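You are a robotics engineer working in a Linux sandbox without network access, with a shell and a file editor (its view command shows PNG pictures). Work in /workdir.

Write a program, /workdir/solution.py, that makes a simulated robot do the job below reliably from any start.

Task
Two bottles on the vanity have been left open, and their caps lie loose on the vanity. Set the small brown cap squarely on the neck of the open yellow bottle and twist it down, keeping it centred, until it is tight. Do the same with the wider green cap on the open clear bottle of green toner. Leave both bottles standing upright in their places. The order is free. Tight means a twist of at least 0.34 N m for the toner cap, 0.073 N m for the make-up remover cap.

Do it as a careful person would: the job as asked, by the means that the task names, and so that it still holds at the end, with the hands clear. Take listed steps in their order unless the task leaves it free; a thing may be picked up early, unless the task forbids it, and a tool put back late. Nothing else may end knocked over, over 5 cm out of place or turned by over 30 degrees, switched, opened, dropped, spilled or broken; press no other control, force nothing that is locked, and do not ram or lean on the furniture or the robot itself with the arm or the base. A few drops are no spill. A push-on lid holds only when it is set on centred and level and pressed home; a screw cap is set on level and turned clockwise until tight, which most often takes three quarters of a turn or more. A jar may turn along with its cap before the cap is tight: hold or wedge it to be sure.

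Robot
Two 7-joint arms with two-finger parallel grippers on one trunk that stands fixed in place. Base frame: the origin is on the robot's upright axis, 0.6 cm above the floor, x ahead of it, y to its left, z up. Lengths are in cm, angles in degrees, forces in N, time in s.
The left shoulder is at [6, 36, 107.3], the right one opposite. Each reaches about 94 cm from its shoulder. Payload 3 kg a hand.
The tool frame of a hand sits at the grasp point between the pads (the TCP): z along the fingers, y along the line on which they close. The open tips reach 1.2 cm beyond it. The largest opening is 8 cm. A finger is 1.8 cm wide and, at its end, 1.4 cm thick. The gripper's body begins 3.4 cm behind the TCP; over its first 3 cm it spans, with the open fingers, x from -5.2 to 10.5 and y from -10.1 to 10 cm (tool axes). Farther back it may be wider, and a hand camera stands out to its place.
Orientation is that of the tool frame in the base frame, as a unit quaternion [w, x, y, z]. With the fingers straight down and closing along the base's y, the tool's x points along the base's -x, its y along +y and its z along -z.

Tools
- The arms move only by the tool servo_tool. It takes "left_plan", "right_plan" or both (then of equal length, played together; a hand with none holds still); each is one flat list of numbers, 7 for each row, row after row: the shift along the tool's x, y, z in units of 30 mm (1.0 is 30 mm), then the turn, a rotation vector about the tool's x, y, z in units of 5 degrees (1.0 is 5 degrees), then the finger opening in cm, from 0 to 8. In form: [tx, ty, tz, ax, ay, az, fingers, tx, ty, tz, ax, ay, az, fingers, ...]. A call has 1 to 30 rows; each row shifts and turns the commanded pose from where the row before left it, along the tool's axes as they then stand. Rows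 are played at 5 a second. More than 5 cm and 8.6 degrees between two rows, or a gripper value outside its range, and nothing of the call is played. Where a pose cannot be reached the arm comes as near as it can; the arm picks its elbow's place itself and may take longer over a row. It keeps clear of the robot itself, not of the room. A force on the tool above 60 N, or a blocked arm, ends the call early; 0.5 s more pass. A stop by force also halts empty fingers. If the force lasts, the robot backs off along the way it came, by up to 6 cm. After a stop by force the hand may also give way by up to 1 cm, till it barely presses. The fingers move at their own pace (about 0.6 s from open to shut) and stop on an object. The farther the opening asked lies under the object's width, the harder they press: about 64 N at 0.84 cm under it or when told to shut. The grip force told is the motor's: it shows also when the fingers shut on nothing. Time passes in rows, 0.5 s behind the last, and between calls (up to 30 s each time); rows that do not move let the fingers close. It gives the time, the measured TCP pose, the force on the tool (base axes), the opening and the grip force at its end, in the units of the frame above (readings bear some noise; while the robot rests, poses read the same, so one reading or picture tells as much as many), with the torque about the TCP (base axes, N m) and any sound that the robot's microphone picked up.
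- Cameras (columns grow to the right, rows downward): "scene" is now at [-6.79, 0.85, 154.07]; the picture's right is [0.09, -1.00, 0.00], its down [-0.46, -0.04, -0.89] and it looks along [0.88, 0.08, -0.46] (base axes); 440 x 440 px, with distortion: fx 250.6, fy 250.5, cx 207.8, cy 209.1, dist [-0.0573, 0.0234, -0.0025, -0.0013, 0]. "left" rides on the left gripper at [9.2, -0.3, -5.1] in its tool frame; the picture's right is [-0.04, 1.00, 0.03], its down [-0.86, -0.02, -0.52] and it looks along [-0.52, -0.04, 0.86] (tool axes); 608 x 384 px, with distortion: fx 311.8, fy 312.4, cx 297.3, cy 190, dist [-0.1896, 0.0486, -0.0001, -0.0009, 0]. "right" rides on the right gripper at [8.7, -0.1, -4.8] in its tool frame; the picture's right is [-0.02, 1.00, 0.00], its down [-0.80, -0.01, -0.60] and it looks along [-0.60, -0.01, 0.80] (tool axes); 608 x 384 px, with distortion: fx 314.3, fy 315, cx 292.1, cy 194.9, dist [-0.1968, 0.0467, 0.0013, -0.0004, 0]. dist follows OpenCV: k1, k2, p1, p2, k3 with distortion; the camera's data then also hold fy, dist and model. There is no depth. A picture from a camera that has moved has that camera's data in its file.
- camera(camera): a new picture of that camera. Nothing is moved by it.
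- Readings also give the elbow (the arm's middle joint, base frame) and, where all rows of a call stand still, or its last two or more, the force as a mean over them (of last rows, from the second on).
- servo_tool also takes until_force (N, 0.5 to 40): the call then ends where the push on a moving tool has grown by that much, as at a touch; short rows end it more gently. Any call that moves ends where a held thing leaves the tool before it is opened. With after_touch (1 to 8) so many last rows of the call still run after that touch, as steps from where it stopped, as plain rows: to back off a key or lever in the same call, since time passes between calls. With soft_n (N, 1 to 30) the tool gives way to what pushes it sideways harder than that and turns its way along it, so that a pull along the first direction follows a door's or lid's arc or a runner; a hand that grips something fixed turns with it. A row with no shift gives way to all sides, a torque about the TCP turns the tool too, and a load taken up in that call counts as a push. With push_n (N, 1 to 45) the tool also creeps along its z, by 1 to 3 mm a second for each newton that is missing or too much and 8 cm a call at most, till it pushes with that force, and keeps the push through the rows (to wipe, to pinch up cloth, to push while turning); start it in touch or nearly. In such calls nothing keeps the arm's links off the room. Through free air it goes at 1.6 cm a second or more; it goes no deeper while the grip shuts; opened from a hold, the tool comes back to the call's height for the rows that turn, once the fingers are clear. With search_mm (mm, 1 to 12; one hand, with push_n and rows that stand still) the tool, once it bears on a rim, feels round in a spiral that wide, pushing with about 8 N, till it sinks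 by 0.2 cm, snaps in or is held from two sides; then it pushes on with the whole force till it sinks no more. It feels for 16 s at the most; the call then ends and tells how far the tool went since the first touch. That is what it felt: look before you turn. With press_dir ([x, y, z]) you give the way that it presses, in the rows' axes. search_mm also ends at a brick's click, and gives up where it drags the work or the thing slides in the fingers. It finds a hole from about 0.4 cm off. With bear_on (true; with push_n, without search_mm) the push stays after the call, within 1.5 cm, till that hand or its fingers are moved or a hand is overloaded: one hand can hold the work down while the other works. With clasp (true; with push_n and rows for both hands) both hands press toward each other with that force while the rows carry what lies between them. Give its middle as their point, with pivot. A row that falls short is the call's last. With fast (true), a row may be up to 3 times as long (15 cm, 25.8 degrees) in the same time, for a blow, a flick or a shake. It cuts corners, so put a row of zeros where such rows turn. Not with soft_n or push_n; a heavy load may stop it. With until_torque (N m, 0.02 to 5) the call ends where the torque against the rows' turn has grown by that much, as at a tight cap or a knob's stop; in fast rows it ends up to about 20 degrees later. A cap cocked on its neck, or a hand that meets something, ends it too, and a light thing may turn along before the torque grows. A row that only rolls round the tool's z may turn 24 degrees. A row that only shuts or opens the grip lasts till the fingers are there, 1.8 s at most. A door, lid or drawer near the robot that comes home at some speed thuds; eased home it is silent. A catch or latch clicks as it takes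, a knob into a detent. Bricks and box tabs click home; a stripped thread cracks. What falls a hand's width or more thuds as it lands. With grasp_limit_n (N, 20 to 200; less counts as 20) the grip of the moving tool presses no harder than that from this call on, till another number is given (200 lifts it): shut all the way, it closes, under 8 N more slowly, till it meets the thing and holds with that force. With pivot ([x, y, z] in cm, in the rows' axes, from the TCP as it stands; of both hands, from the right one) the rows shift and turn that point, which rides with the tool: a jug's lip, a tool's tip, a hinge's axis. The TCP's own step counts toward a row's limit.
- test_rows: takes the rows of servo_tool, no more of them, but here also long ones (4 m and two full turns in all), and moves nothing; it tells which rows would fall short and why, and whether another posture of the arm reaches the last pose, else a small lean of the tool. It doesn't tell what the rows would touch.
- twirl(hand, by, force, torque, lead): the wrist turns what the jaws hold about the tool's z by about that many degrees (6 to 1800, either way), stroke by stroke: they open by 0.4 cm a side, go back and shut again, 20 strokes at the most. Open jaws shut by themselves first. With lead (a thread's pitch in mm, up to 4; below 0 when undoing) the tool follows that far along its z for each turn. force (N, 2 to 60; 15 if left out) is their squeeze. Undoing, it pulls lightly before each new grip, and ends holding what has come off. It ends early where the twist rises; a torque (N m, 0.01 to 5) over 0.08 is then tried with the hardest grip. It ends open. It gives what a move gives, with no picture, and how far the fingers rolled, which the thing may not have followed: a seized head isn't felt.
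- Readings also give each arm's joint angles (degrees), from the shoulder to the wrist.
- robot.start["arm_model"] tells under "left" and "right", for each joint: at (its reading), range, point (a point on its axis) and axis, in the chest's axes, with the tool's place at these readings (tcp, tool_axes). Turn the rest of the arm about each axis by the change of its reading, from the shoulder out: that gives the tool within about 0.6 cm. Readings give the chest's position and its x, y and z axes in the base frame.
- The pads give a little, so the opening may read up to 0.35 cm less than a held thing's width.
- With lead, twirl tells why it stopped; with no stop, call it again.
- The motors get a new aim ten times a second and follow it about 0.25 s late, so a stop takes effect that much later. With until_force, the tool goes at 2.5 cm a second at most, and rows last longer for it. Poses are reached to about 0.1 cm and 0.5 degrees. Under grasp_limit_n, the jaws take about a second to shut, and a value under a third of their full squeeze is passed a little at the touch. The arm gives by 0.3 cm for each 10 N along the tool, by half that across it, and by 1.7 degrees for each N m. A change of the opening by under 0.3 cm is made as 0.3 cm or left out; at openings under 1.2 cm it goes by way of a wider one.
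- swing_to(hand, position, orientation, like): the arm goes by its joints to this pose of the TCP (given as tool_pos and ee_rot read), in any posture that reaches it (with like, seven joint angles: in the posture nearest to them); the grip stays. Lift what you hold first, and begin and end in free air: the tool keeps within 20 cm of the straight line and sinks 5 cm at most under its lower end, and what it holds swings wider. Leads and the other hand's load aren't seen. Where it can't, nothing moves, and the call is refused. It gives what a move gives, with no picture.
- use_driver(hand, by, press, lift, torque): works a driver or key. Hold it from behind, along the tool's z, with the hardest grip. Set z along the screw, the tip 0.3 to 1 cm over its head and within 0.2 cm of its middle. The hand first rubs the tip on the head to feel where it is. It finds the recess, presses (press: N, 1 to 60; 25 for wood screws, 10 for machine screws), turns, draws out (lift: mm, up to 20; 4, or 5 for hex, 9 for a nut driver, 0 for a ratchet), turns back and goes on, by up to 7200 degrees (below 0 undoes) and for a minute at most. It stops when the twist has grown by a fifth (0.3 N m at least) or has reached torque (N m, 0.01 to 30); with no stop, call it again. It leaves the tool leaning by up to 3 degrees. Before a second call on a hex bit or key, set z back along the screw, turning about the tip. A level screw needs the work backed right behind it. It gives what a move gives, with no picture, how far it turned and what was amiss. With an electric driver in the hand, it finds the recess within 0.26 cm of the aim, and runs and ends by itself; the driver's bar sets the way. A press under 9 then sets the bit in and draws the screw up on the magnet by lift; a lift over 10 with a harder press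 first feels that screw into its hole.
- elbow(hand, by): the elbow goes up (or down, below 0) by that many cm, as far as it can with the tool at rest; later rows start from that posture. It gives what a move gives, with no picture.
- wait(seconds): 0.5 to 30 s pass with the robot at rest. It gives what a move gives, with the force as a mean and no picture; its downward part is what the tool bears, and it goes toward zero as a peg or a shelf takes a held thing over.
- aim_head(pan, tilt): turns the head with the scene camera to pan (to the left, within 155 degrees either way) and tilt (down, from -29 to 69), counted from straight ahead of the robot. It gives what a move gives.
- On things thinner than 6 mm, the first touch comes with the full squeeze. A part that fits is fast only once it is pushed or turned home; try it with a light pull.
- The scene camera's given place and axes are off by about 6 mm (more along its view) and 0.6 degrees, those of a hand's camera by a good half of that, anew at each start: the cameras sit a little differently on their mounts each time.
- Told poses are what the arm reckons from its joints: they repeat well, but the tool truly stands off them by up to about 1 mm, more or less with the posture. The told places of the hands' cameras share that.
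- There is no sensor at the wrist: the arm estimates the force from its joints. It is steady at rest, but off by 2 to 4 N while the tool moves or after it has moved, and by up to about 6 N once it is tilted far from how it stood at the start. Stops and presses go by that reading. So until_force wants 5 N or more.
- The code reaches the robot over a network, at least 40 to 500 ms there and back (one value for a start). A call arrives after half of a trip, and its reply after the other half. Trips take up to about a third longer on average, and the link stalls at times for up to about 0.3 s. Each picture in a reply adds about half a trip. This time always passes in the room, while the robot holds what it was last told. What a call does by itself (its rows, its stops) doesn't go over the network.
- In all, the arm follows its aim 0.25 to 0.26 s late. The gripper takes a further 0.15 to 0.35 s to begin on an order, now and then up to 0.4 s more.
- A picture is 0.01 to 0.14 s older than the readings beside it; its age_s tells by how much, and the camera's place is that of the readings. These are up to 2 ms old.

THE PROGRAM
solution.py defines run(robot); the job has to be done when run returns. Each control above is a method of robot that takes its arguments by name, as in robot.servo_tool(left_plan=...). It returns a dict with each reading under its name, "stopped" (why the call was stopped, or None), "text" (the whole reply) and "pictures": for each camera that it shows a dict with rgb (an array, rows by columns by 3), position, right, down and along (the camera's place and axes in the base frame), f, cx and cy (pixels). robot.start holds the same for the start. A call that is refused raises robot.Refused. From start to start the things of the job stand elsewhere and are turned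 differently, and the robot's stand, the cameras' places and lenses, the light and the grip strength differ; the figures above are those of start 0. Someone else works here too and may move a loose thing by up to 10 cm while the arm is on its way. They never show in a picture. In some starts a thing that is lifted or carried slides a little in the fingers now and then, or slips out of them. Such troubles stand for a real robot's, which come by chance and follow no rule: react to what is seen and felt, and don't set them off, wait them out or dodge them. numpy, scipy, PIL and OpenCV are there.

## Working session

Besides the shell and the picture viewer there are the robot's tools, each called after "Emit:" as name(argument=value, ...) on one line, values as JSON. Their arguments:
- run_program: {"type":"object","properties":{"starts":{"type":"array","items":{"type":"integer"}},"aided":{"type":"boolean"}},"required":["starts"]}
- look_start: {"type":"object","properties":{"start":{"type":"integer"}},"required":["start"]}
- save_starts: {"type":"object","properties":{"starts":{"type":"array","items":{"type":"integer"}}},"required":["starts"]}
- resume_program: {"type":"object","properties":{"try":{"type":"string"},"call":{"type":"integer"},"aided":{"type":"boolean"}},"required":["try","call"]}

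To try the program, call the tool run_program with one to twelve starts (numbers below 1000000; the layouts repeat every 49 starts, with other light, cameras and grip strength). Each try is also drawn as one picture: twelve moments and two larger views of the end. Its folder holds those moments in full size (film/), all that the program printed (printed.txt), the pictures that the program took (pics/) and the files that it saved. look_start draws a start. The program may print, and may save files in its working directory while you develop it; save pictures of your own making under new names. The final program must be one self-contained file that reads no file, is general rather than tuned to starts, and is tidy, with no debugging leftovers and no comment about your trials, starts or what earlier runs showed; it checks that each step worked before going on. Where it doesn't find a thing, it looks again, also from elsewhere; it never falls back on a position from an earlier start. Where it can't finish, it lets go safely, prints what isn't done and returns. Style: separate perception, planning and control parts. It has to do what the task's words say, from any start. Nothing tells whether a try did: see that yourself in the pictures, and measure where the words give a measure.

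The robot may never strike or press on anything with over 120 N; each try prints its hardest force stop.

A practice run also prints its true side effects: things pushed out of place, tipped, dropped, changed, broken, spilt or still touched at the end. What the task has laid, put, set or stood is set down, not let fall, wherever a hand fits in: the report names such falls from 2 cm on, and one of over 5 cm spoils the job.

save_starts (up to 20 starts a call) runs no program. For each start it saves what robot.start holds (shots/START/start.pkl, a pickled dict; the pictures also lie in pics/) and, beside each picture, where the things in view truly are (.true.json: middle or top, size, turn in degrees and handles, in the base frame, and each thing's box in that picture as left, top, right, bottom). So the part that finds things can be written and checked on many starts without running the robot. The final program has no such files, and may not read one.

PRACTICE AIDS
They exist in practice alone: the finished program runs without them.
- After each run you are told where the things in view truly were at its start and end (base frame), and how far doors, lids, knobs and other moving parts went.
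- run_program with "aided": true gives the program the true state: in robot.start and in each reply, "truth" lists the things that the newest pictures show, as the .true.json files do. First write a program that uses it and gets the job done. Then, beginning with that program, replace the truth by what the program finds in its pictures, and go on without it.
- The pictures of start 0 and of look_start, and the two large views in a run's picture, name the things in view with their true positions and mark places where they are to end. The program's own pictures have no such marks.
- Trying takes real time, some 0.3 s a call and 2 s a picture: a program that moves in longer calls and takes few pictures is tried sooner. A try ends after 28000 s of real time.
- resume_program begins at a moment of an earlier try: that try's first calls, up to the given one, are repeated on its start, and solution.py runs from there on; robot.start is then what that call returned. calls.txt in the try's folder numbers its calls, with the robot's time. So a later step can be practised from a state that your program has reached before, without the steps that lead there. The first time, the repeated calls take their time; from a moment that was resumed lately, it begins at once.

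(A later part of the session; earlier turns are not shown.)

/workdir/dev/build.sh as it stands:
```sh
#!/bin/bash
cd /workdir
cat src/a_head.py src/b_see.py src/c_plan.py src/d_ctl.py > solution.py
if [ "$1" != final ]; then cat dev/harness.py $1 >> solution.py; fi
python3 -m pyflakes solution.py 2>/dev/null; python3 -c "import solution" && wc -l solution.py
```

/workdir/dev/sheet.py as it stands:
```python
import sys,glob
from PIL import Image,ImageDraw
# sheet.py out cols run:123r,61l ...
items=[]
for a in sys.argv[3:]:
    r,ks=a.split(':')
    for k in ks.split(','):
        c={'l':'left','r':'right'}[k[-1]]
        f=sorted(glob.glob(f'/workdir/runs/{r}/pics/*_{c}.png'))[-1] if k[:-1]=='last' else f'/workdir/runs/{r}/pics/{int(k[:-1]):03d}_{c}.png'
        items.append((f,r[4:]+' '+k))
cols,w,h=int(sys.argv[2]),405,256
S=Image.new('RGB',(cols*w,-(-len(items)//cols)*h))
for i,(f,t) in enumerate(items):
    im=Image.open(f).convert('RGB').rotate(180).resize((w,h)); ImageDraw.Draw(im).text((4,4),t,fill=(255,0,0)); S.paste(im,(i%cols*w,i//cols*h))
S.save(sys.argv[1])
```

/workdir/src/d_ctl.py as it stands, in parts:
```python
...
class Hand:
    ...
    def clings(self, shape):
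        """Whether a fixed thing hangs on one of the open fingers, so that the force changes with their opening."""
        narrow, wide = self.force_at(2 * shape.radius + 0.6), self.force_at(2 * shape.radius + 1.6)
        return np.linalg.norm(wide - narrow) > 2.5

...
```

Emit:
resume_program(try="033_start3178", call=140)

```text
start 3178: the program ran to its end; ended at 4348 s after 1822 calls; force stops 0; side effects: toner was pushed out of place; toner is still touched; picture: runs/043_start3178/film.png
truly, at the start (base frame, cm): make-up remover bottle middle [81.7, 12.9, 94.0], turned 22.0 degrees; toner bottle middle [70.7, 12.0, 94.8], turned -87.0 degrees; make-up remover cap middle [67.6, -8.2, 87.6], turned -87.0 degrees; toner cap middle [60.6, 1.8, 87.7], turned -89.0 degrees; eye pencil middle [73.6, -2.9, 86.8], turned -5.0 degrees; mascara middle [97.6, -7.4, 119.7], turned -87.0 degrees; lipstick cap middle [96.9, -5.4, 118.9], turned -117.0 degrees; lipstick middle [96.9, -5.4, 117.2], turned -117.0 degrees; tweezers arm middle [71.0, 1.3, 86.8], turned to -0.0 degrees (shut 0.0, open 5.0); tweezers middle [70.8, 1.7, 86.8], turned -151.0 degrees; lipstick cap middle [97.3, -3.3, 118.9], turned -117.0 degrees; lipstick middle [97.3, -3.3, 117.2], turned -117.0 degrees
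truly, at the end (base frame, cm): make-up remover bottle middle [81.7, 12.9, 94.0], turned 22.0 degrees; toner bottle middle [60.6, 12.3, 94.8], turned 144.0 degrees; toner cap middle [61.1, 11.2, 102.0], turned -81.0 degrees; tweezers middle [71.6, 5.1, 86.8], turned -153.0 degrees; tweezers arm middle [71.8, 4.7, 86.8], turned to -0.0 degrees (shut 0.0, open 5.0); tweezers middle [70.8, 1.7, 86.8], turned -151.0 degrees; eye pencil middle [73.6, -2.9, 86.8], turned -5.0 degrees; make-up remover cap middle [67.6, -8.2, 87.6], turned -87.0 degrees; lip brush middle [83.1, 4.5, 86.7], turned 7.0 degrees; eye pencil middle [82.7, 2.8, 86.8], turned -173.0 degrees; lip pencil middle [82.3, 1.5, 86.8], turned -175.0 degrees; eyeshadow brush middle [83.8, 0.0, 86.8], turned 1.0 degrees; powder brush middle [80.6, -5.5, 87.9], turned 9.0 degrees; woven vinyl mat middle [87.0, 2.2, 86.3], turned -87.0 degrees; tail comb middle [79.6, -10.0, 86.6], turned -178.0 degrees; lip pencil middle [94.1, 4.4, 93.4], turned -86.0 degrees
truly, parts that move: tweezers arm turns from 0 (shut) to 5 (open) degrees: -0 at the start, -0 to -0 on the way, -0 at the end
at first True [array([ 4.4,  4.5, -1.2]), array([ 6.4,  8. , -1.7])]
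then False [array([-0.6,  1.4, -1.1]), array([-0.6,  1.3, -1.1])]
cycles 120 free dF max 0.2 time [23.35 26.8  34.3 ]
```

```bash
cd /workdir; dev/build.sh final
```

```text
1282 solution.py
```

```bash
cd /workdir; sed -i 's/np.linalg.norm(wide - narrow) > 2.5/np.linalg.norm(wide - narrow) > 1.5/' src/d_ctl.py; dev/build.sh final; diff dev/final_v3.py solution.py; cp solution.py dev/final_v4.py; md5sum solution.py; awk 'length>120' solution.py | wc -l
```

```text
1282 solution.py
534c534
< MOST_TURN = 900.0           # ... and by then be tight
---
> MOST_STROKES = 14           # ... and after so many strokes be tight
891,900c891,906
<     def come_free(self):
<         """Draws the open hand up off a fixed thing. If that hangs on a pad, the pad is worked off it."""
<         grip, opening = self.pose, self.opening
<         for _ in range(ATTEMPTS):
<             if not self.move(grip.shifted(3.0 * UP), step=0.4, until_force=10):
<                 break
<             for slide in (0.0, 1.2, -1.2, 0.0):
<                 self.go(grip.shifted(slide * grip.axes[:, 0]), step=0.3)
<             self.close(CAP_SQUEEZE)
<             self.open(opening)
---
>     def force_at(self, opening):
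>         self.open(opening)
>         self.pause()
>         return np.array(self.reading[f"{self.side}_wrist_force"])
> 
>     def clings(self, shape):
>         """Whether a fixed thing hangs on one of the open fingers, so that the force changes with their opening."""
>         narrow, wide = self.force_at(2 * shape.radius + 0.6), self.force_at(2 * shape.radius + 1.6)
>         return np.linalg.norm(wide - narrow) > 1.5
> 
>     def roll_off(self, shape):
>         """Works the pads off a tight cap by rolling them on round it, barely touching."""
>         opening = self.opening
>         self.open(2 * shape.radius + 0.1)
>         self.play([[0, 0, 0, 0, 0, 2.0]] * 15)
>         self.open(opening)
1249c1255
<         """Twists the seated cap stroke by stroke, each from over the neck's middle, till it is tight."""
---
>         """Twists the seated cap stroke by stroke till it is tight and the fingers are free of it."""
1251,1254c1257
<         while not (caught and stopped):
<             if turned > MOST_TURN:
<                 self.right.come_free()
<                 raise DeadEnd(f"the {task.cap.name} turns without getting tight")
---
>         for _ in range(MOST_STROKES):
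1262,1264c1265,1273
<         self.tight.add(task.bottle.name)
<         print(f"The {task.cap.name} stopped against {task.torque} N m after {turned:.0f} degrees.")
<         self.right.come_free()
---
>             if not (caught and stopped):
>                 continue
>             if not self.right.clings(task.cap):
>                 self.tight.add(task.bottle.name)
>                 print(f"The {task.cap.name} stopped against {task.torque} N m after {turned:.0f} degrees.")
>                 return
>             print(f"The {task.cap.name} clings to a finger.")
>             self.right.roll_off(task.cap)
>         raise DeadEnd(f"the {task.cap.name} could not be left tight")
858a1f9733005e23b97c312821cd2314  solution.py
0
```

Emit:
run_program(starts=[4900,4901,4903,4905,4906,4909,4910,4911,4913,4914,4915,4916], aided=false)

```text
start 4900: the program ran to its end; ended at 602 s after 284 calls; force stops 0; side effects: none; picture: runs/044_start4900/film.png
truly, at the start (base frame, cm): make-up remover bottle middle [81.6, 1.4, 93.3], turned -164.0 degrees; toner bottle middle [70.9, 5.5, 94.1], turned -44.0 degrees; make-up remover cap middle [61.3, -15.5, 86.9], turned -92.0 degrees; mascara middle [91.3, -17.0, 118.0], turned -92.0 degrees; lipstick cap middle [90.8, -14.9, 117.2], turned -122.0 degrees; lipstick middle [90.8, -14.9, 115.5], turned -122.0 degrees; toner cap middle [56.1, -4.4, 86.9], turned -88.0 degrees; lipstick cap middle [91.4, -12.9, 117.2], turned -122.0 degrees; lipstick middle [91.4, -12.9, 115.5], turned -122.0 degrees; eye pencil middle [67.6, -10.7, 86.1], turned -10.0 degrees; lipstick cap middle [91.1, -10.7, 117.2], turned -122.0 degrees; lipstick middle [91.1, -10.7, 115.5], turned -122.0 degrees; tweezers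 arm middle [65.4, -6.3, 86.1], turned to -0.0 degrees (shut 0.0, open 5.0); tweezers middle [65.2, -5.9, 86.1], turned -156.0 degrees; eye cream tube middle [91.3, -6.9, 116.8], turned -104.0 degrees; lash serum cap middle [94.7, -15.1, 124.2], turned -122.0 degrees
truly, at the end (base frame, cm): make-up remover bottle middle [81.7, 1.4, 93.3], turned -164.0 degrees; toner bottle middle [71.1, 5.5, 94.1], turned -50.0 degrees; toner cap middle [71.1, 5.5, 101.3], turned 29.0 degrees; tail comb middle [73.1, -18.3, 85.9], turned 177.0 degrees
truly, parts that move: tweezers arm turns from 0 (shut) to 5 (open) degrees: -0 at the start, -0 to -0 on the way, -0 at the end; tweezers arm turns from 0 (shut) to 5 (open) degrees: -0 at the start, -0 to -0 on the way, -0 at the end; tweezers arm turns from 0 (shut) to 5 (open) degrees: -0 at the start, -0 to -0 on the way, -0 at the end; blush compact lid turns from 0 (shut) to 125 (open) degrees: -0 at the start, -0 to -0 on the way, -0 at the end; blush compact lid turns from 0 (shut) to 125 (open) degrees: -0 at the start, -0 to -0 on the way, -0 at the end; organiser wide upper drawer slides from 0 (shut) to 102 (open) mm: 0.1 at the start, 0.1 to 0.1 on the way, 0.1 at the end; blush compact lid turns from 0 (shut) to 125 (open) degrees: -0 at the start, -0 to -0 on the way, -0 at the end; right sink stopper slides from 0 (shut) to 14 (open) mm: 14 at the start, 14 to 14 on the way, 14 at the end
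The green cap stopped against 0.55 N m after 272 degrees.
The brown cap stopped against 0.25 N m after 262 degrees.
Both caps are tight and both bottles are back.

start 4901: the program ran to its end; ended at 604 s after 355 calls; force stops 0; side effects: none; picture: runs/044_start4901/film.png
truly, at the start (base frame, cm): make-up remover bottle middle [76.3, 15.0, 93.1], turned -35.0 degrees; toner bottle middle [65.9, 14.4, 93.9], turned 7.0 degrees; mascara middle [91.3, -7.5, 118.6], turned -90.0 degrees; lipstick cap middle [90.7, -5.4, 117.8], turned -120.0 degrees; lipstick cap middle [91.2, -3.4, 117.8], turned -120.0 degrees; make-up remover cap middle [62.1, -6.6, 86.7], turned -90.0 degrees; lipstick cap middle [90.9, -1.2, 117.8], turned -120.0 degrees; lip gloss middle [93.6, -6.9, 108.8], turned 0.0 degrees; false lashes box middle [91.0, -3.3, 104.2], turned -90.0 degrees; lash serum bottle middle [94.7, -5.6, 118.6], turned -120.0 degrees; eye cream tube middle [91.0, 2.8, 117.5], turned -103.0 degrees; mascara middle [93.6, -4.7, 108.7], turned 0.0 degrees; eye pencil middle [68.9, -1.8, 85.9], turned -8.0 degrees; lash serum cap middle [94.7, -5.6, 124.9], turned -120.0 degrees; lip gloss middle [93.6, -2.5, 108.8], turned 0.0 degrees; organiser small upper drawer middle [94.3, -3.7, 108.8], slid to 0.0 (shut 0.0, open 10.5)
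truly, at the end (base frame, cm): make-up remover bottle middle [76.3, 15.0, 93.1], turned -31.0 degrees; toner bottle middle [65.8, 14.6, 93.9], turned 11.0 degrees; toner cap middle [65.8, 14.6, 101.2], turned 33.0 degrees; make-up remover cap middle [76.3, 15.0, 100.6], turned 37.0 degrees; emery board middle [89.4, 9.5, 115.2], turned 91.0 degrees; tweezers middle [67.5, 6.5, 86.0], turned -156.0 degrees; tweezers arm middle [67.7, 6.1, 86.0], turned to -0.0 degrees (shut 0.0, open 5.0); tail comb middle [74.3, -9.3, 85.7], turned 179.0 degrees
truly, parts that move: organiser small upper drawer slides from 0 (shut) to 105 (open) mm: 0 at the start, 0 to 0 on the way, 0 at the end; tweezers arm turns from 0 (shut) to 5 (open) degrees: -0 at the start, -0 to -0 on the way, -0 at the end; tweezers arm turns from 0 (shut) to 5 (open) degrees: -0 at the start, -0 to -0 on the way, -0 at the end; tweezers arm turns from 0 (shut) to 5 (open) degrees: -0 at the start, -0 to -0 on the way, -0 at the end; blush compact lid turns from 0 (shut) to 125 (open) degrees: -0 at the start, -0 to -0 on the way, -0 at the end; blush compact lid turns from 0 (shut) to 125 (open) degrees: -0 at the start, -0 to -0 on the way, -0 at the end; blush compact lid turns from 0 (shut) to 125 (open) degrees: -0 at the start, -0 to -0 on the way, -0 at the end; organiser wide upper drawer slides from 0 (shut) to 105 (open) mm: 0 at the start, 0 to 0 on the way, 0 at the end
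The green cap stopped against 0.55 N m after 261 degrees.
The brown cap stopped against 0.25 N m after 271 degrees.
Both caps are tight and both bottles are back.

start 4903: the program ran to its end; ended at 549 s after 305 calls; force stops 0; side effects: none; picture: runs/044_start4903/film.png
truly, at the start (base frame, cm): make-up remover bottle middle [84.9, 11.8, 92.9], turned -136.0 degrees; toner bottle middle [74.2, 13.6, 93.7], turned -16.0 degrees; emery board middle [91.1, 8.9, 116.0], turned 92.0 degrees; toner cap middle [58.2, 3.7, 86.5], turned -93.0 degrees; make-up remover cap middle [64.6, -8.4, 86.5], turned -90.0 degrees; tweezers middle [69.6, 5.6, 85.7], turned -156.0 degrees; tweezers arm middle [69.8, 5.1, 85.7], turned to -0.0 degrees (shut 0.0, open 5.0); blush compact lid middle [92.9, 7.3, 105.8], turned to -0.0 degrees (shut 0.0, open 125.0); mascara middle [95.4, 10.0, 109.4], turned 0.0 degrees; blush compact middle [93.0, 7.3, 105.0], turned -94.0 degrees; blush compact lid middle [92.9, 7.2, 104.3], turned to -0.0 degrees (shut 0.0, open 125.0); lip gloss middle [93.5, 4.7, 118.8], turned -90.0 degrees; blush compact middle [92.9, 7.2, 103.5], turned -90.0 degrees; lip gloss middle [96.3, 9.2, 118.8], turned -90.0 degrees; tweezers middle [68.7, 2.1, 85.7], turned -154.0 degrees; tweezers arm middle [68.9, 1.7, 85.7], turned to -0.0 degrees (shut 0.0, open 5.0)
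truly, at the end (base frame, cm): make-up remover bottle middle [84.8, 11.9, 92.9], turned -136.0 degrees; toner bottle middle [74.0, 13.8, 93.7], turned -20.0 degrees; toner cap middle [74.0, 13.8, 100.9], turned 88.0 degrees; make-up remover cap middle [84.8, 11.9, 100.3], turned 57.0 degrees; mascara middle [93.2, -8.5, 119.5], turned -89.0 degrees; tail comb middle [76.5, -10.0, 85.4], turned 179.0 degrees; emery board middle [91.1, 8.9, 116.0], turned 92.0 degrees; lipstick cap middle [92.6, -6.3, 118.7], turned -120.0 degrees; eye pencil middle [71.1, -2.6, 85.7], turned -8.0 degrees
truly, parts that move: tweezers arm turns from 0 (shut) to 5 (open) degrees: -0 at the start, -0 to -0 on the way, -0 at the end; blush compact lid turns from 0 (shut) to 125 (open) degrees: -0 at the start, -0 to -0 on the way, -0 at the end; blush compact lid turns from 0 (shut) to 125 (open) degrees: -0 at the start, -0 to -0 on the way, -0 at the end; tweezers arm turns from 0 (shut) to 5 (open) degrees: -0 at the start, -0 to -0 on the way, -0 at the end; blush compact lid turns from 0 (shut) to 125 (open) degrees: -0 at the start, -0 to -0 on the way, -0 at the end; organiser small upper drawer slides from 0 (shut) to 109 (open) mm: 0.5 at the start, 0.5 to 0.5 on the way, 0.5 at the end; organiser wide upper drawer slides from 0 (shut) to 109 (open) mm: 0.5 at the start, 0.5 to 0.5 on the way, 0.5 at the end; eyeshadow quad lid turns from 0 (shut) to 125 (open) degrees: -0 at the start, -0 to -0 on the way, -0 at the end
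The green cap stopped against 0.55 N m after 272 degrees.
The brown cap stopped against 0.25 N m after 272 degrees.
Both caps are tight and both bottles are back.

start 4905: the program ran to its end; ended at 675 s after 304 calls; force stops 0; side effects: none; picture: runs/044_start4905/film.png
truly, at the start (base frame, cm): make-up remover bottle middle [85.0, 3.1, 93.6], turned 43.0 degrees; toner bottle middle [77.6, 6.3, 94.4], turned -114.0 degrees; make-up remover cap middle [67.0, -13.8, 87.2], turned -92.0 degrees; emery board middle [95.1, 1.5, 117.1], turned 89.0 degrees; toner cap middle [61.6, -2.9, 87.2], turned -93.0 degrees; lipstick cap middle [96.0, -13.8, 119.8], turned -122.0 degrees; mascara middle [96.5, -16.0, 120.6], turned -92.0 degrees; lipstick middle [96.0, -13.8, 118.1], turned -122.0 degrees; lipstick cap middle [96.5, -11.7, 119.8], turned -122.0 degrees; lipstick cap middle [96.3, -9.5, 119.8], turned -122.0 degrees; lipstick middle [96.5, -11.7, 118.1], turned -122.0 degrees; lipstick middle [96.3, -9.5, 118.1], turned -122.0 degrees
truly, at the end (base frame, cm): make-up remover bottle middle [85.0, 3.1, 93.6], turned 43.0 degrees; toner bottle middle [77.4, 6.3, 94.4], turned -114.0 degrees; toner cap middle [77.4, 6.3, 101.6], turned 92.0 degrees; tail comb middle [79.1, -16.2, 86.2], turned 177.0 degrees; mascara middle [96.5, -16.0, 120.6], turned -92.0 degrees
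truly, parts that move: tweezers arm turns from 0 (shut) to 5 (open) degrees: -0 at the start, -0 to -0 on the way, -0 at the end; tweezers arm turns from 0 (shut) to 5 (open) degrees: -0 at the start, -0 to -0 on the way, -0 at the end; tweezers arm turns from 0 (shut) to 5 (open) degrees: -0 at the start, -0 to -0 on the way, -0 at the end; blush compact lid turns from 0 (shut) to 125 (open) degrees: -0 at the start, -0 to -0 on the way, -0 at the end; organiser wide upper drawer slides from 0 (shut) to 110 (open) mm: 0 at the start, 0 to 0 on the way, 0 at the end; eyeshadow quad lid turns from 0 (shut) to 125 (open) degrees: -0 at the start, -0 to -0 on the way, -0 at the end; powder compact lid turns from 0 (shut) to 125 (open) degrees: -0 at the start, -0 to -0 on the way, -0 at the end; right sink stopper slides from 0 (shut) to 14 (open) mm: 14 at the start, 14 to 14 on the way, 14 at the end
The green cap stopped against 0.55 N m after 261 degrees.
The brown cap stopped against 0.25 N m after 272 degrees.
Both caps are tight and both bottles are back.

start 4906: the program ran to its end; ended at 572 s after 300 calls; force stops 0; side effects: none; picture: runs/044_start4906/film.png
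truly, at the start (base frame, cm): make-up remover bottle middle [81.8, 4.0, 93.3], turned 146.0 degrees; toner bottle middle [70.6, 4.3, 94.1], turned 158.0 degrees; toner cap middle [60.4, -5.7, 87.0], turned -98.0 degrees; make-up remover cap middle [65.2, -15.7, 86.9], turned -96.0 degrees; tweezers middle [71.4, -3.3, 86.2], turned -162.0 degrees; tweezers arm middle [71.6, -3.7, 86.2], turned to -0.0 degrees (shut 0.0, open 5.0); tweezers middle [70.1, -6.4, 86.2], turned -160.0 degrees; tweezers arm middle [70.3, -6.9, 86.2], turned to -0.0 degrees (shut 0.0, open 5.0); eye pencil middle [72.1, -11.3, 86.2], turned -14.0 degrees
truly, at the end (base frame, cm): make-up remover bottle middle [81.8, 4.0, 93.3], turned 146.0 degrees; toner bottle middle [70.4, 4.4, 94.1], turned 158.0 degrees; toner cap middle [70.4, 4.4, 101.4], turned 38.0 degrees; make-up remover cap middle [81.8, 4.0, 100.8], turned 51.0 degrees; tail comb middle [76.9, -18.9, 85.9], turned 173.0 degrees
truly, parts that move: tweezers arm turns from 0 (shut) to 5 (open) degrees: -0 at the start, -0 to -0 on the way, -0 at the end; tweezers arm turns from 0 (shut) to 5 (open) degrees: -0 at the start, -0 to -0 on the way, -0 at the end; tweezers arm turns from 0 (shut) to 5 (open) degrees: -0 at the start, -0 to -0 on the way, -0 at the end; blush compact lid turns from 0 (shut) to 125 (open) degrees: -0 at the start, -0 to -0 on the way, -0 at the end; organiser small upper drawer slides from 0 (shut) to 111 (open) mm: 0.9 at the start, 0.9 to 0.9 on the way, 0.9 at the end; blush compact lid turns from 0 (shut) to 125 (open) degrees: -0 at the start, -0 to -0 on the way, -0 at the end; blush compact lid turns from 0 (shut) to 125 (open) degrees: -0 at the start, -0 to -0 on the way, -0 at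 the end; organiser wide upper drawer slides from 0 (shut) to 111 (open) mm: 0.9 at the start, 0.9 to 0.9 on the way, 0.9 at the end
The green cap stopped against 0.55 N m after 271 degrees.
The brown cap stopped against 0.25 N m after 382 degrees.
Both caps are tight and both bottles are back.

start 4909: the program ran to its end; ended at 754 s after 357 calls; force stops 0; side effects: none; picture: runs/044_start4909/film.png
truly, at the start (base frame, cm): make-up remover bottle middle [83.9, 11.0, 94.3], turned 23.0 degrees; toner bottle middle [71.7, 15.0, 95.1], turned -6.0 degrees; make-up remover cap middle [64.0, -6.6, 87.9], turned -89.0 degrees; emery board middle [91.3, 10.0, 116.3], turned 93.0 degrees; toner cap middle [58.1, 2.7, 88.0], turned -88.0 degrees; lip gloss middle [96.4, 10.4, 119.1], turned -89.0 degrees; lip gloss middle [93.7, 5.9, 119.1], turned -89.0 degrees; eye pencil middle [70.5, -1.5, 87.1], turned -7.0 degrees; eye pencil middle [98.7, 11.6, 121.3], turned -89.0 degrees; tweezers arm middle [68.1, 2.7, 87.1], turned to -0.0 degrees (shut 0.0, open 5.0); tweezers middle [67.9, 3.1, 87.1], turned -153.0 degrees; mascara middle [95.7, 10.9, 109.9], turned 1.0 degrees; lipstick cap middle [93.0, -5.0, 119.0], turned -119.0 degrees; mascara middle [93.6, -7.1, 119.8], turned -89.0 degrees; eye cream tube middle [93.1, 3.3, 118.6], turned -101.0 degrees; lipstick middle [93.0, -5.0, 117.3], turned -119.0 degrees
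truly, at the end (base frame, cm): make-up remover bottle middle [83.9, 11.1, 94.3], turned 25.0 degrees; toner bottle middle [71.4, 15.4, 95.1], turned -19.0 degrees; toner cap middle [71.4, 15.4, 102.4], turned 39.0 degrees; make-up remover cap middle [83.9, 11.1, 101.8], turned 64.0 degrees; tweezers middle [68.8, 6.5, 87.1], turned -155.0 degrees; emery board middle [91.3, 10.0, 116.3], turned 93.0 degrees; tweezers arm middle [69.0, 6.1, 87.1], turned to -0.0 degrees (shut 0.0, open 5.0); tail comb middle [76.2, -8.7, 86.9], turned 180.0 degrees
truly, parts that move: tweezers arm turns from 0 (shut) to 5 (open) degrees: -0 at the start, -0 to -0 on the way, -0 at the end; tweezers arm turns from 0 (shut) to 5 (open) degrees: -0 at the start, -0 to -0 on the way, -0 at the end; tweezers arm turns from 0 (shut) to 5 (open) degrees: -0 at the start, -0 to -0 on the way, -0 at the end; organiser small upper drawer slides from 0 (shut) to 105 (open) mm: 0.3 at the start, 0.3 to 0.3 on the way, 0.3 at the end; blush compact lid turns from 0 (shut) to 125 (open) degrees: -0 at the start, -0 to -0 on the way, -0 at the end; blush compact lid turns from 0 (shut) to 125 (open) degrees: -0 at the start, -0 to -0 on the way, -0 at the end; organiser wide upper drawer slides from 0 (shut) to 105 (open) mm: 0.1 at the start, 0.1 to 0.1 on the way, 0.1 at the end; eyeshadow quad lid turns from 0 (shut) to 125 (open) degrees: -0 at the start, -0 to -0 on the way, -0 at the end
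The green cap stopped against 0.55 N m after 276 degrees.
close bottle: the right hand did not arrive (stopped in row 5 (right hand): the held thing left the tool; the commanded pose is now the measured one)
The brown cap stopped against 0.25 N m after 272 degrees.
Both caps are tight and both bottles are back.

start 4910: the program ran to its end; ended at 586 s after 333 calls; force stops 0; side effects: none; picture: runs/044_start4910/film.png
truly, at the start (base frame, cm): make-up remover bottle middle [79.6, 9.1, 94.5], turned -137.0 degrees; toner bottle middle [68.2, 10.9, 95.3], turned 110.0 degrees; lipstick cap middle [93.2, -10.3, 119.9], turned -119.0 degrees; mascara middle [93.8, -12.4, 120.7], turned -90.0 degrees; lipstick middle [93.2, -10.3, 118.2], turned -119.0 degrees; make-up remover cap middle [64.1, -11.6, 88.1], turned -90.0 degrees; lipstick cap middle [93.7, -8.2, 119.9], turned -120.0 degrees; lipstick middle [93.7, -8.2, 118.2], turned -120.0 degrees; lipstick cap middle [93.4, -5.9, 119.9], turned -120.0 degrees; lipstick middle [93.4, -5.9, 118.2], turned -120.0 degrees; eye cream tube middle [93.4, -1.9, 119.5], turned -102.0 degrees; false lashes box middle [93.4, -8.2, 106.3], turned -90.0 degrees; lip gloss middle [96.2, -11.8, 110.7], turned 0.0 degrees; eye pencil middle [70.4, -6.8, 87.3], turned -8.0 degrees; lash serum bottle middle [97.3, -10.4, 120.6], turned -120.0 degrees; toner cap middle [58.2, -2.2, 88.1], turned -95.0 degrees
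truly, at the end (base frame, cm): make-up remover bottle middle [79.6, 8.9, 94.5], turned -134.0 degrees; toner bottle middle [68.0, 10.9, 95.3], turned 102.0 degrees; toner cap middle [68.0, 10.9, 102.5], turned 38.0 degrees; make-up remover cap middle [79.6, 8.9, 101.9], turned 58.0 degrees; tail comb middle [76.1, -14.3, 87.1], turned 179.0 degrees
truly, parts that move: tweezers arm turns from 0 (shut) to 5 (open) degrees: -0 at the start, -0 to -0 on the way, -0 at the end; tweezers arm turns from 0 (shut) to 5 (open) degrees: -0 at the start, -0 to -0 on the way, -0 at the end; blush compact lid turns from 0 (shut) to 125 (open) degrees: -0 at the start, -0 to -0 on the way, -0 at the end; blush compact lid turns from 0 (shut) to 125 (open) degrees: -0 at the start, -0 to -0 on the way, -0 at the end; tweezers arm turns from 0 (shut) to 5 (open) degrees: -0 at the start, -0 to -0 on the way, -0 at the end; right sink stopper slides from 0 (shut) to 14 (open) mm: 14 at the start, 14 to 14 on the way, 14 at the end; blush compact lid turns from 0 (shut) to 125 (open) degrees: -0 at the start, -0 to -0 on the way, -0 at the end; organiser wide upper drawer slides from 0 (shut) to 107 (open) mm: 0.4 at the start, 0.4 to 0.4 on the way, 0.4 at the end
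The green cap stopped against 0.55 N m after 271 degrees.
The brown cap stopped against 0.25 N m after 272 degrees.
Both caps are tight and both bottles are back.

start 4911: the program ran to its end; ended at 646 s after 351 calls; force stops 0; side effects: none; picture: runs/044_start4911/film.png
truly, at the start (base frame, cm): make-up remover bottle middle [78.1, 12.5, 93.4], turned 97.0 degrees; toner bottle middle [65.5, 13.7, 94.2], turned 3.0 degrees; mascara middle [91.6, -6.1, 119.7], turned -89.0 degrees; lipstick cap middle [91.0, -4.0, 118.9], turned -119.0 degrees; lipstick cap middle [91.5, -1.8, 118.9], turned -119.0 degrees; lipstick cap middle [91.1, 0.5, 118.9], turned -119.0 degrees; make-up remover cap middle [62.5, -5.4, 87.0], turned -89.0 degrees; lash serum bottle middle [95.2, -4.0, 119.7], turned -119.0 degrees; lip gloss middle [94.1, -5.2, 109.7], turned 1.0 degrees; lash serum cap middle [95.2, -4.0, 126.0], turned -119.0 degrees; mascara middle [94.1, -3.0, 109.8], turned 1.0 degrees; false lashes box middle [91.3, -1.6, 105.1], turned -89.0 degrees; toner cap middle [56.9, 3.3, 87.0], turned -90.0 degrees; eye cream tube middle [91.1, 4.7, 118.7], turned -101.0 degrees; organiser small upper drawer middle [94.7, -1.9, 109.7], slid to 0.01 (shut 0.0, open 10.8); lip gloss middle [94.1, -0.7, 109.7], turned 1.0 degrees
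truly, at the end (base frame, cm): make-up remover bottle middle [78.1, 12.5, 93.4], turned 97.0 degrees; toner bottle middle [65.5, 13.6, 94.2], turned 4.0 degrees; toner cap middle [65.5, 13.6, 101.4], turned 46.0 degrees; make-up remover cap middle [78.1, 12.5, 100.8], turned 42.0 degrees; emery board middle [89.2, 11.7, 116.4], turned 93.0 degrees; tweezers middle [67.7, 7.9, 86.2], turned -155.0 degrees; tweezers arm middle [67.9, 7.5, 86.2], turned to -0.0 degrees (shut 0.0, open 5.0); tail comb middle [74.9, -7.8, 86.0], turned 180.0 degrees; mascara middle [91.6, -6.1, 119.7], turned -89.0 degrees; tweezers middle [66.8, 4.4, 86.2], turned -153.0 degrees
truly, parts that move: organiser small upper drawer slides from 0 (shut) to 108 (open) mm: 0.1 at the start, 0.1 to 0.1 on the way, 0.1 at the end; tweezers arm turns from 0 (shut) to 5 (open) degrees: -0 at the start, -0 to -0 on the way, -0 at the end; tweezers arm turns from 0 (shut) to 5 (open) degrees: -0 at the start, -0 to -0 on the way, -0 at the end; blush compact lid turns from 0 (shut) to 125 (open) degrees: -0 at the start, -0 to -0 on the way, -0 at the end; tweezers arm turns from 0 (shut) to 5 (open) degrees: -0 at the start, -0 to -0 on the way, -0 at the end; blush compact lid turns from 0 (shut) to 125 (open) degrees: -0 at the start, -0 to -0 on the way, -0 at the end; blush compact lid turns from 0 (shut) to 125 (open) degrees: -0 at the start, -0 to -0 on the way, -0 at the end; right sink stopper slides from 0 (shut) to 14 (open) mm: 14 at the start, 14 to 14 on the way, 14 at the end
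The green cap stopped against 0.55 N m after 272 degrees.
close bottle: the right hand did not arrive (stopped in row 5 (right hand): the held thing left the tool; the commanded pose is now the measured one)
The brown cap stopped against 0.25 N m after 262 degrees.
Both caps are tight and both bottles are back.

start 4913: the program ran to its end; ended at 516 s after 283 calls; force stops 0; side effects: none; picture: runs/044_start4913/film.png
truly, at the start (base frame, cm): make-up remover bottle middle [75.5, 3.2, 93.0], turned 138.0 degrees; toner bottle middle [62.4, 3.2, 93.8], turned 95.0 degrees; make-up remover cap middle [59.1, -16.8, 86.6], turned -93.0 degrees; toner cap middle [53.8, -6.9, 86.6], turned -87.0 degrees; tweezers arm middle [63.7, -7.7, 85.8], turned to -0.0 degrees (shut 0.0, open 5.0); tweezers middle [63.5, -7.3, 85.8], turned -157.0 degrees; eye pencil middle [65.8, -12.0, 85.8], turned -11.0 degrees; tweezers arm middle [64.8, -4.5, 85.8], turned to -0.0 degrees (shut 0.0, open 5.0); tweezers middle [64.6, -4.1, 85.8], turned -159.0 degrees; lipstick middle [88.0, -17.0, 116.0], turned -123.0 degrees; lipstick cap middle [88.6, -14.9, 117.7], turned -123.0 degrees; lipstick cap middle [88.4, -12.6, 117.7], turned -123.0 degrees; lipstick middle [88.6, -14.9, 116.0], turned -123.0 degrees; lipstick middle [88.4, -12.6, 116.0], turned -123.0 degrees; powder brush middle [72.4, -15.1, 86.9], turned 3.0 degrees; eye cream tube middle [88.6, -8.5, 117.2], turned -105.0 degrees
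truly, at the end (base frame, cm): make-up remover bottle middle [75.1, 3.2, 93.0], turned 134.0 degrees; toner bottle middle [62.2, 3.2, 93.8], turned 95.0 degrees; toner cap middle [62.2, 3.2, 101.0], turned 50.0 degrees; make-up remover cap middle [75.1, 3.2, 100.4], turned 49.0 degrees; tail comb middle [71.1, -19.3, 85.6], turned 176.0 degrees
truly, parts that move: tweezers arm turns from 0 (shut) to 5 (open) degrees: -0 at the start, -0 to -0 on the way, -0 at the end; tweezers arm turns from 0 (shut) to 5 (open) degrees: -0 at the start, -0 to -0 on the way, -0 at the end; blush compact lid turns from 0 (shut) to 125 (open) degrees: -0 at the start, -0 to -0 on the way, -0 at the end; organiser small upper drawer slides from 0 (shut) to 105 (open) mm: 0.3 at the start, 0.3 to 0.3 on the way, 0.3 at the end; blush compact lid turns from 0 (shut) to 125 (open) degrees: -0 at the start, -0 to -0 on the way, -0 at the end; blush compact lid turns from 0 (shut) to 125 (open) degrees: -0 at the start, -0 to -0 on the way, -0 at the end; tweezers arm turns from 0 (shut) to 5 (open) degrees: -0 at the start, -0 to -0 on the way, -0 at the end; right sink stopper slides from 0 (shut) to 14 (open) mm: 14 at the start, 14 to 14 on the way, 14 at the end
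The green cap stopped against 0.55 N m after 271 degrees.
The brown cap stopped against 0.25 N m after 272 degrees.
Both caps are tight and both bottles are back.

start 4914: the program ran to its end; ended at 784 s after 399 calls; force stops 0; side effects: none; picture: runs/044_start4914/film.png
truly, at the start (base frame, cm): make-up remover bottle middle [84.3, 17.5, 93.0], turned 74.0 degrees; toner bottle middle [72.1, 18.1, 93.8], turned 10.0 degrees; emery board middle [91.3, 16.5, 116.5], turned 96.0 degrees; make-up remover cap middle [65.3, -2.2, 86.6], turned -85.0 degrees; lipstick cap middle [94.0, 1.7, 119.2], turned -115.0 degrees; mascara middle [94.8, -0.3, 120.0], turned -85.0 degrees; lipstick middle [94.0, 1.7, 117.5], turned -115.0 degrees; lipstick cap middle [94.3, 3.8, 119.2], turned -115.0 degrees; toner cap middle [58.9, 6.0, 86.7], turned -89.0 degrees; lipstick cap middle [93.8, 6.0, 119.2], turned -115.0 degrees; lipstick middle [94.3, 3.8, 117.5], turned -115.0 degrees; lipstick middle [93.8, 6.0, 117.5], turned -115.0 degrees; lip gloss middle [96.3, 17.2, 119.3], turned -85.0 degrees; lip gloss middle [93.9, 12.6, 119.3], turned -85.0 degrees; eye cream tube middle [93.5, 9.9, 118.8], turned -97.0 degrees; eye pencil middle [98.4, 18.6, 121.1], turned -85.0 degrees
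truly, at the end (base frame, cm): make-up remover bottle middle [84.4, 17.6, 93.0], turned 80.0 degrees; toner bottle middle [72.2, 18.3, 93.8], turned 10.0 degrees; toner cap middle [72.2, 18.3, 101.1], turned 54.0 degrees; make-up remover cap middle [84.4, 17.6, 100.5], turned 57.0 degrees; emery board middle [91.3, 16.4, 116.5], turned 96.0 degrees; tweezers middle [69.3, 11.3, 85.9], turned -151.0 degrees; tweezers arm middle [69.5, 10.9, 85.9], turned to -0.0 degrees (shut 0.0, open 5.0); tweezers middle [68.6, 7.9, 85.9], turned -149.0 degrees; tweezers arm middle [68.8, 7.5, 85.9], turned to -0.0 degrees (shut 0.0, open 5.0); blush compact lid middle [93.1, 15.2, 106.1], turned to -0.0 degrees (shut 0.0, open 125.0); mascara middle [95.5, 18.3, 109.9], turned 5.0 degrees; blush compact middle [93.1, 15.2, 105.4], turned -89.0 degrees; lip gloss middle [93.9, 12.6, 119.3], turned -85.0 degrees; blush compact lid middle [93.1, 15.3, 104.7], turned to -0.0 degrees (shut 0.0, open 125.0); tail comb middle [77.6, -3.3, 85.6], turned -176.0 degrees; lip gloss middle [96.3, 17.2, 119.3], turned -85.0 degrees
truly, parts that move: tweezers arm turns from 0 (shut) to 5 (open) degrees: -0 at the start, -0 to -0 on the way, -0 at the end; tweezers arm turns from 0 (shut) to 5 (open) degrees: -0 at the start, -0 to -0 on the way, -0 at the end; tweezers arm turns from 0 (shut) to 5 (open) degrees: -0 at the start, -0 to -0 on the way, -0 at the end; blush compact lid turns from 0 (shut) to 125 (open) degrees: -0 at the start, -0 to -0 on the way, -0 at the end; organiser small upper drawer slides from 0 (shut) to 110 (open) mm: 0.1 at the start, 0.1 to 0.1 on the way, 0.1 at the end; blush compact lid turns from 0 (shut) to 125 (open) degrees: -0 at the start, -0 to -0 on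 the way, -0 at the end; blush compact lid turns from 0 (shut) to 125 (open) degrees: -0 at the start, -0 to -0 on the way, -0 at the end; organiser wide upper drawer slides from 0 (shut) to 110 (open) mm: 0.1 at the start, 0.1 to 0.1 on the way, 0.1 at the end
The green cap stopped against 0.55 N m after 261 degrees.
close bottle: the right hand did not arrive (stopped in row 5 (right hand): the held thing left the tool; the commanded pose is now the measured one)
close bottle: the right hand did not arrive (stopped in row 5 (right hand): the held thing left the tool; the commanded pose is now the measured one)
The brown cap stopped against 0.25 N m after 262 degrees.
Both caps are tight and both bottles are back.

start 4915: the program ran to its end; ended at 556 s after 303 calls; force stops 0; side effects: none; picture: runs/044_start4915/film.png
truly, at the start (base frame, cm): make-up remover bottle middle [80.6, 10.6, 93.2], turned -138.0 degrees; toner bottle middle [72.5, 10.6, 94.0], turned -36.0 degrees; lipstick cap middle [94.8, -9.3, 119.3], turned -120.0 degrees; mascara middle [95.4, -11.4, 120.1], turned -90.0 degrees; make-up remover cap middle [66.9, -11.5, 86.8], turned -90.0 degrees; lipstick cap middle [95.3, -7.2, 119.3], turned -120.0 degrees; toner cap middle [61.1, 0.6, 86.8], turned -96.0 degrees; lipstick cap middle [95.0, -5.0, 119.3], turned -120.0 degrees; eye cream tube middle [95.1, -1.0, 119.0], turned -102.0 degrees; lash serum bottle middle [98.9, -9.4, 120.1], turned -120.0 degrees; false lashes box middle [94.9, -7.4, 105.4], turned -90.0 degrees; lip gloss middle [97.7, -11.1, 110.0], turned 0.0 degrees; lash serum cap middle [98.9, -9.4, 126.4], turned -120.0 degrees; eye pencil middle [73.4, -5.8, 86.0], turned -8.0 degrees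; mascara middle [97.7, -8.8, 110.0], turned 0.0 degrees; tweezers middle [71.9, 2.6, 86.0], turned -156.0 degrees
truly, at the end (base frame, cm): make-up remover bottle middle [80.7, 10.6, 93.2], turned -139.0 degrees; toner bottle middle [72.4, 10.7, 94.0], turned -37.0 degrees; toner cap middle [72.4, 10.7, 101.2], turned 98.0 degrees; make-up remover cap middle [80.7, 10.6, 100.6], turned 53.0 degrees; tail comb middle [78.8, -13.3, 85.8], turned 179.0 degrees; mascara middle [95.4, -11.4, 120.1], turned -90.0 degrees
truly, parts that move: tweezers arm turns from 0 (shut) to 5 (open) degrees: -0 at the start, -0 to -0 on the way, -0 at the end; tweezers arm turns from 0 (shut) to 5 (open) degrees: -0 at the start, -0 to -0 on the way, -0 at the end; tweezers arm turns from 0 (shut) to 5 (open) degrees: -0 at the start, -0 to -0 on the way, -0 at the end; blush compact lid turns from 0 (shut) to 125 (open) degrees: -0 at the start, -0 to -0 on the way, -0 at the end; organiser small upper drawer slides from 0 (shut) to 110 (open) mm: 0.2 at the start, 0.2 to 0.2 on the way, 0.2 at the end; blush compact lid turns from 0 (shut) to 125 (open) degrees: -0 at the start, -0 to -0 on the way, -0 at the end; blush compact lid turns from 0 (shut) to 125 (open) degrees: -0 at the start, -0 to -0 on the way, -0 at the end; organiser wide upper drawer slides from 0 (shut) to 110 (open) mm: 0.2 at the start, 0.2 to 0.2 on the way, 0.2 at the end
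The green cap stopped against 0.55 N m after 271 degrees.
The brown cap stopped against 0.25 N m after 272 degrees.
Both caps are tight and both bottles are back.

start 4916: the program ran to its end; ended at 650 s after 316 calls; force stops 0; side effects: none; picture: runs/044_start4916/film.png
truly, at the start (base frame, cm): make-up remover bottle middle [76.8, 11.9, 94.7], turned 119.0 degrees; toner bottle middle [68.4, 14.6, 95.5], turned -130.0 degrees; mascara middle [90.6, -6.7, 119.6], turned -90.0 degrees; lipstick cap middle [90.0, -4.6, 118.8], turned -120.0 degrees; lipstick middle [90.0, -4.6, 117.1], turned -120.0 degrees; lipstick cap middle [90.5, -2.4, 118.8], turned -120.0 degrees; lipstick middle [90.5, -2.4, 117.1], turned -120.0 degrees; lipstick cap middle [90.2, -0.2, 118.8], turned -120.0 degrees; lipstick middle [90.2, -0.2, 117.1], turned -120.0 degrees; lash serum cap middle [94.1, -4.7, 125.8], turned -120.0 degrees; lip mask box middle [94.4, -6.8, 117.2], turned -91.0 degrees; lash serum bottle middle [94.1, -4.7, 119.5], turned -120.0 degrees; eye cream tube middle [90.2, 3.7, 118.3], turned -102.0 degrees; lip gloss middle [92.9, -5.9, 109.8], turned 0.0 degrees; foundation box middle [94.3, -0.8, 120.8], turned -98.0 degrees; mascara middle [92.9, -3.6, 109.8], turned 0.0 degrees
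truly, at the end (base frame, cm): make-up remover bottle middle [76.8, 12.1, 94.7], turned 118.0 degrees; toner bottle middle [68.5, 14.6, 95.5], turned -139.0 degrees; toner cap middle [68.5, 14.6, 102.8], turned 32.0 degrees; make-up remover cap middle [76.8, 12.1, 102.2], turned 66.0 degrees; emery board middle [88.4, 10.4, 116.1], turned 91.0 degrees; tweezers middle [65.7, 6.9, 87.6], turned -156.0 degrees; tweezers arm middle [65.9, 6.5, 87.6], turned to -0.0 degrees (shut 0.0, open 5.0); tweezers middle [64.7, 3.7, 87.6], turned -154.0 degrees; tweezers arm middle [64.9, 3.2, 87.6], turned to -0.0 degrees (shut 0.0, open 5.0); lip gloss middle [93.5, 10.8, 118.9], turned -90.0 degrees; mascara middle [92.8, 11.0, 109.8], turned 0.0 degrees
truly, parts that move: tweezers arm turns from 0 (shut) to 5 (open) degrees: -0 at the start, -0 to -0 on the way, -0 at the end; tweezers arm turns from 0 (shut) to 5 (open) degrees: -0 at the start, -0 to -0 on the way, -0 at the end; tweezers arm turns from 0 (shut) to 5 (open) degrees: -0 at the start, -0 to -0 on the way, -0 at the end; organiser small upper drawer slides from 0 (shut) to 102 (open) mm: 0.3 at the start, 0.3 to 0.3 on the way, 0.3 at the end; blush compact lid turns from 0 (shut) to 125 (open) degrees: -0 at the start, -0 to -0 on the way, -0 at the end; blush compact lid turns from 0 (shut) to 125 (open) degrees: -0 at the start, -0 to -0 on the way, -0 at the end; organiser wide upper drawer slides from 0 (shut) to 102 (open) mm: 0.4 at the start, 0.4 to 0.4 on the way, 0.4 at the end; right sink stopper slides from 0 (shut) to 14 (open) mm: 14 at the start, 14 to 14 on the way, 14 at the end
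The green cap stopped against 0.55 N m after 261 degrees.
The brown cap stopped against 0.25 N m after 271 degrees.
Both caps are tight and both bottles are back.
```

```bash
cd /workdir/dev; python3 sheet.py a.png 4 $(for s in 4900 4901 4903 4905 4906 4909 4910 4911 4913 4914 4915 4916; do echo 044_start$s:lastl; done)
```

```text
(no output)
```

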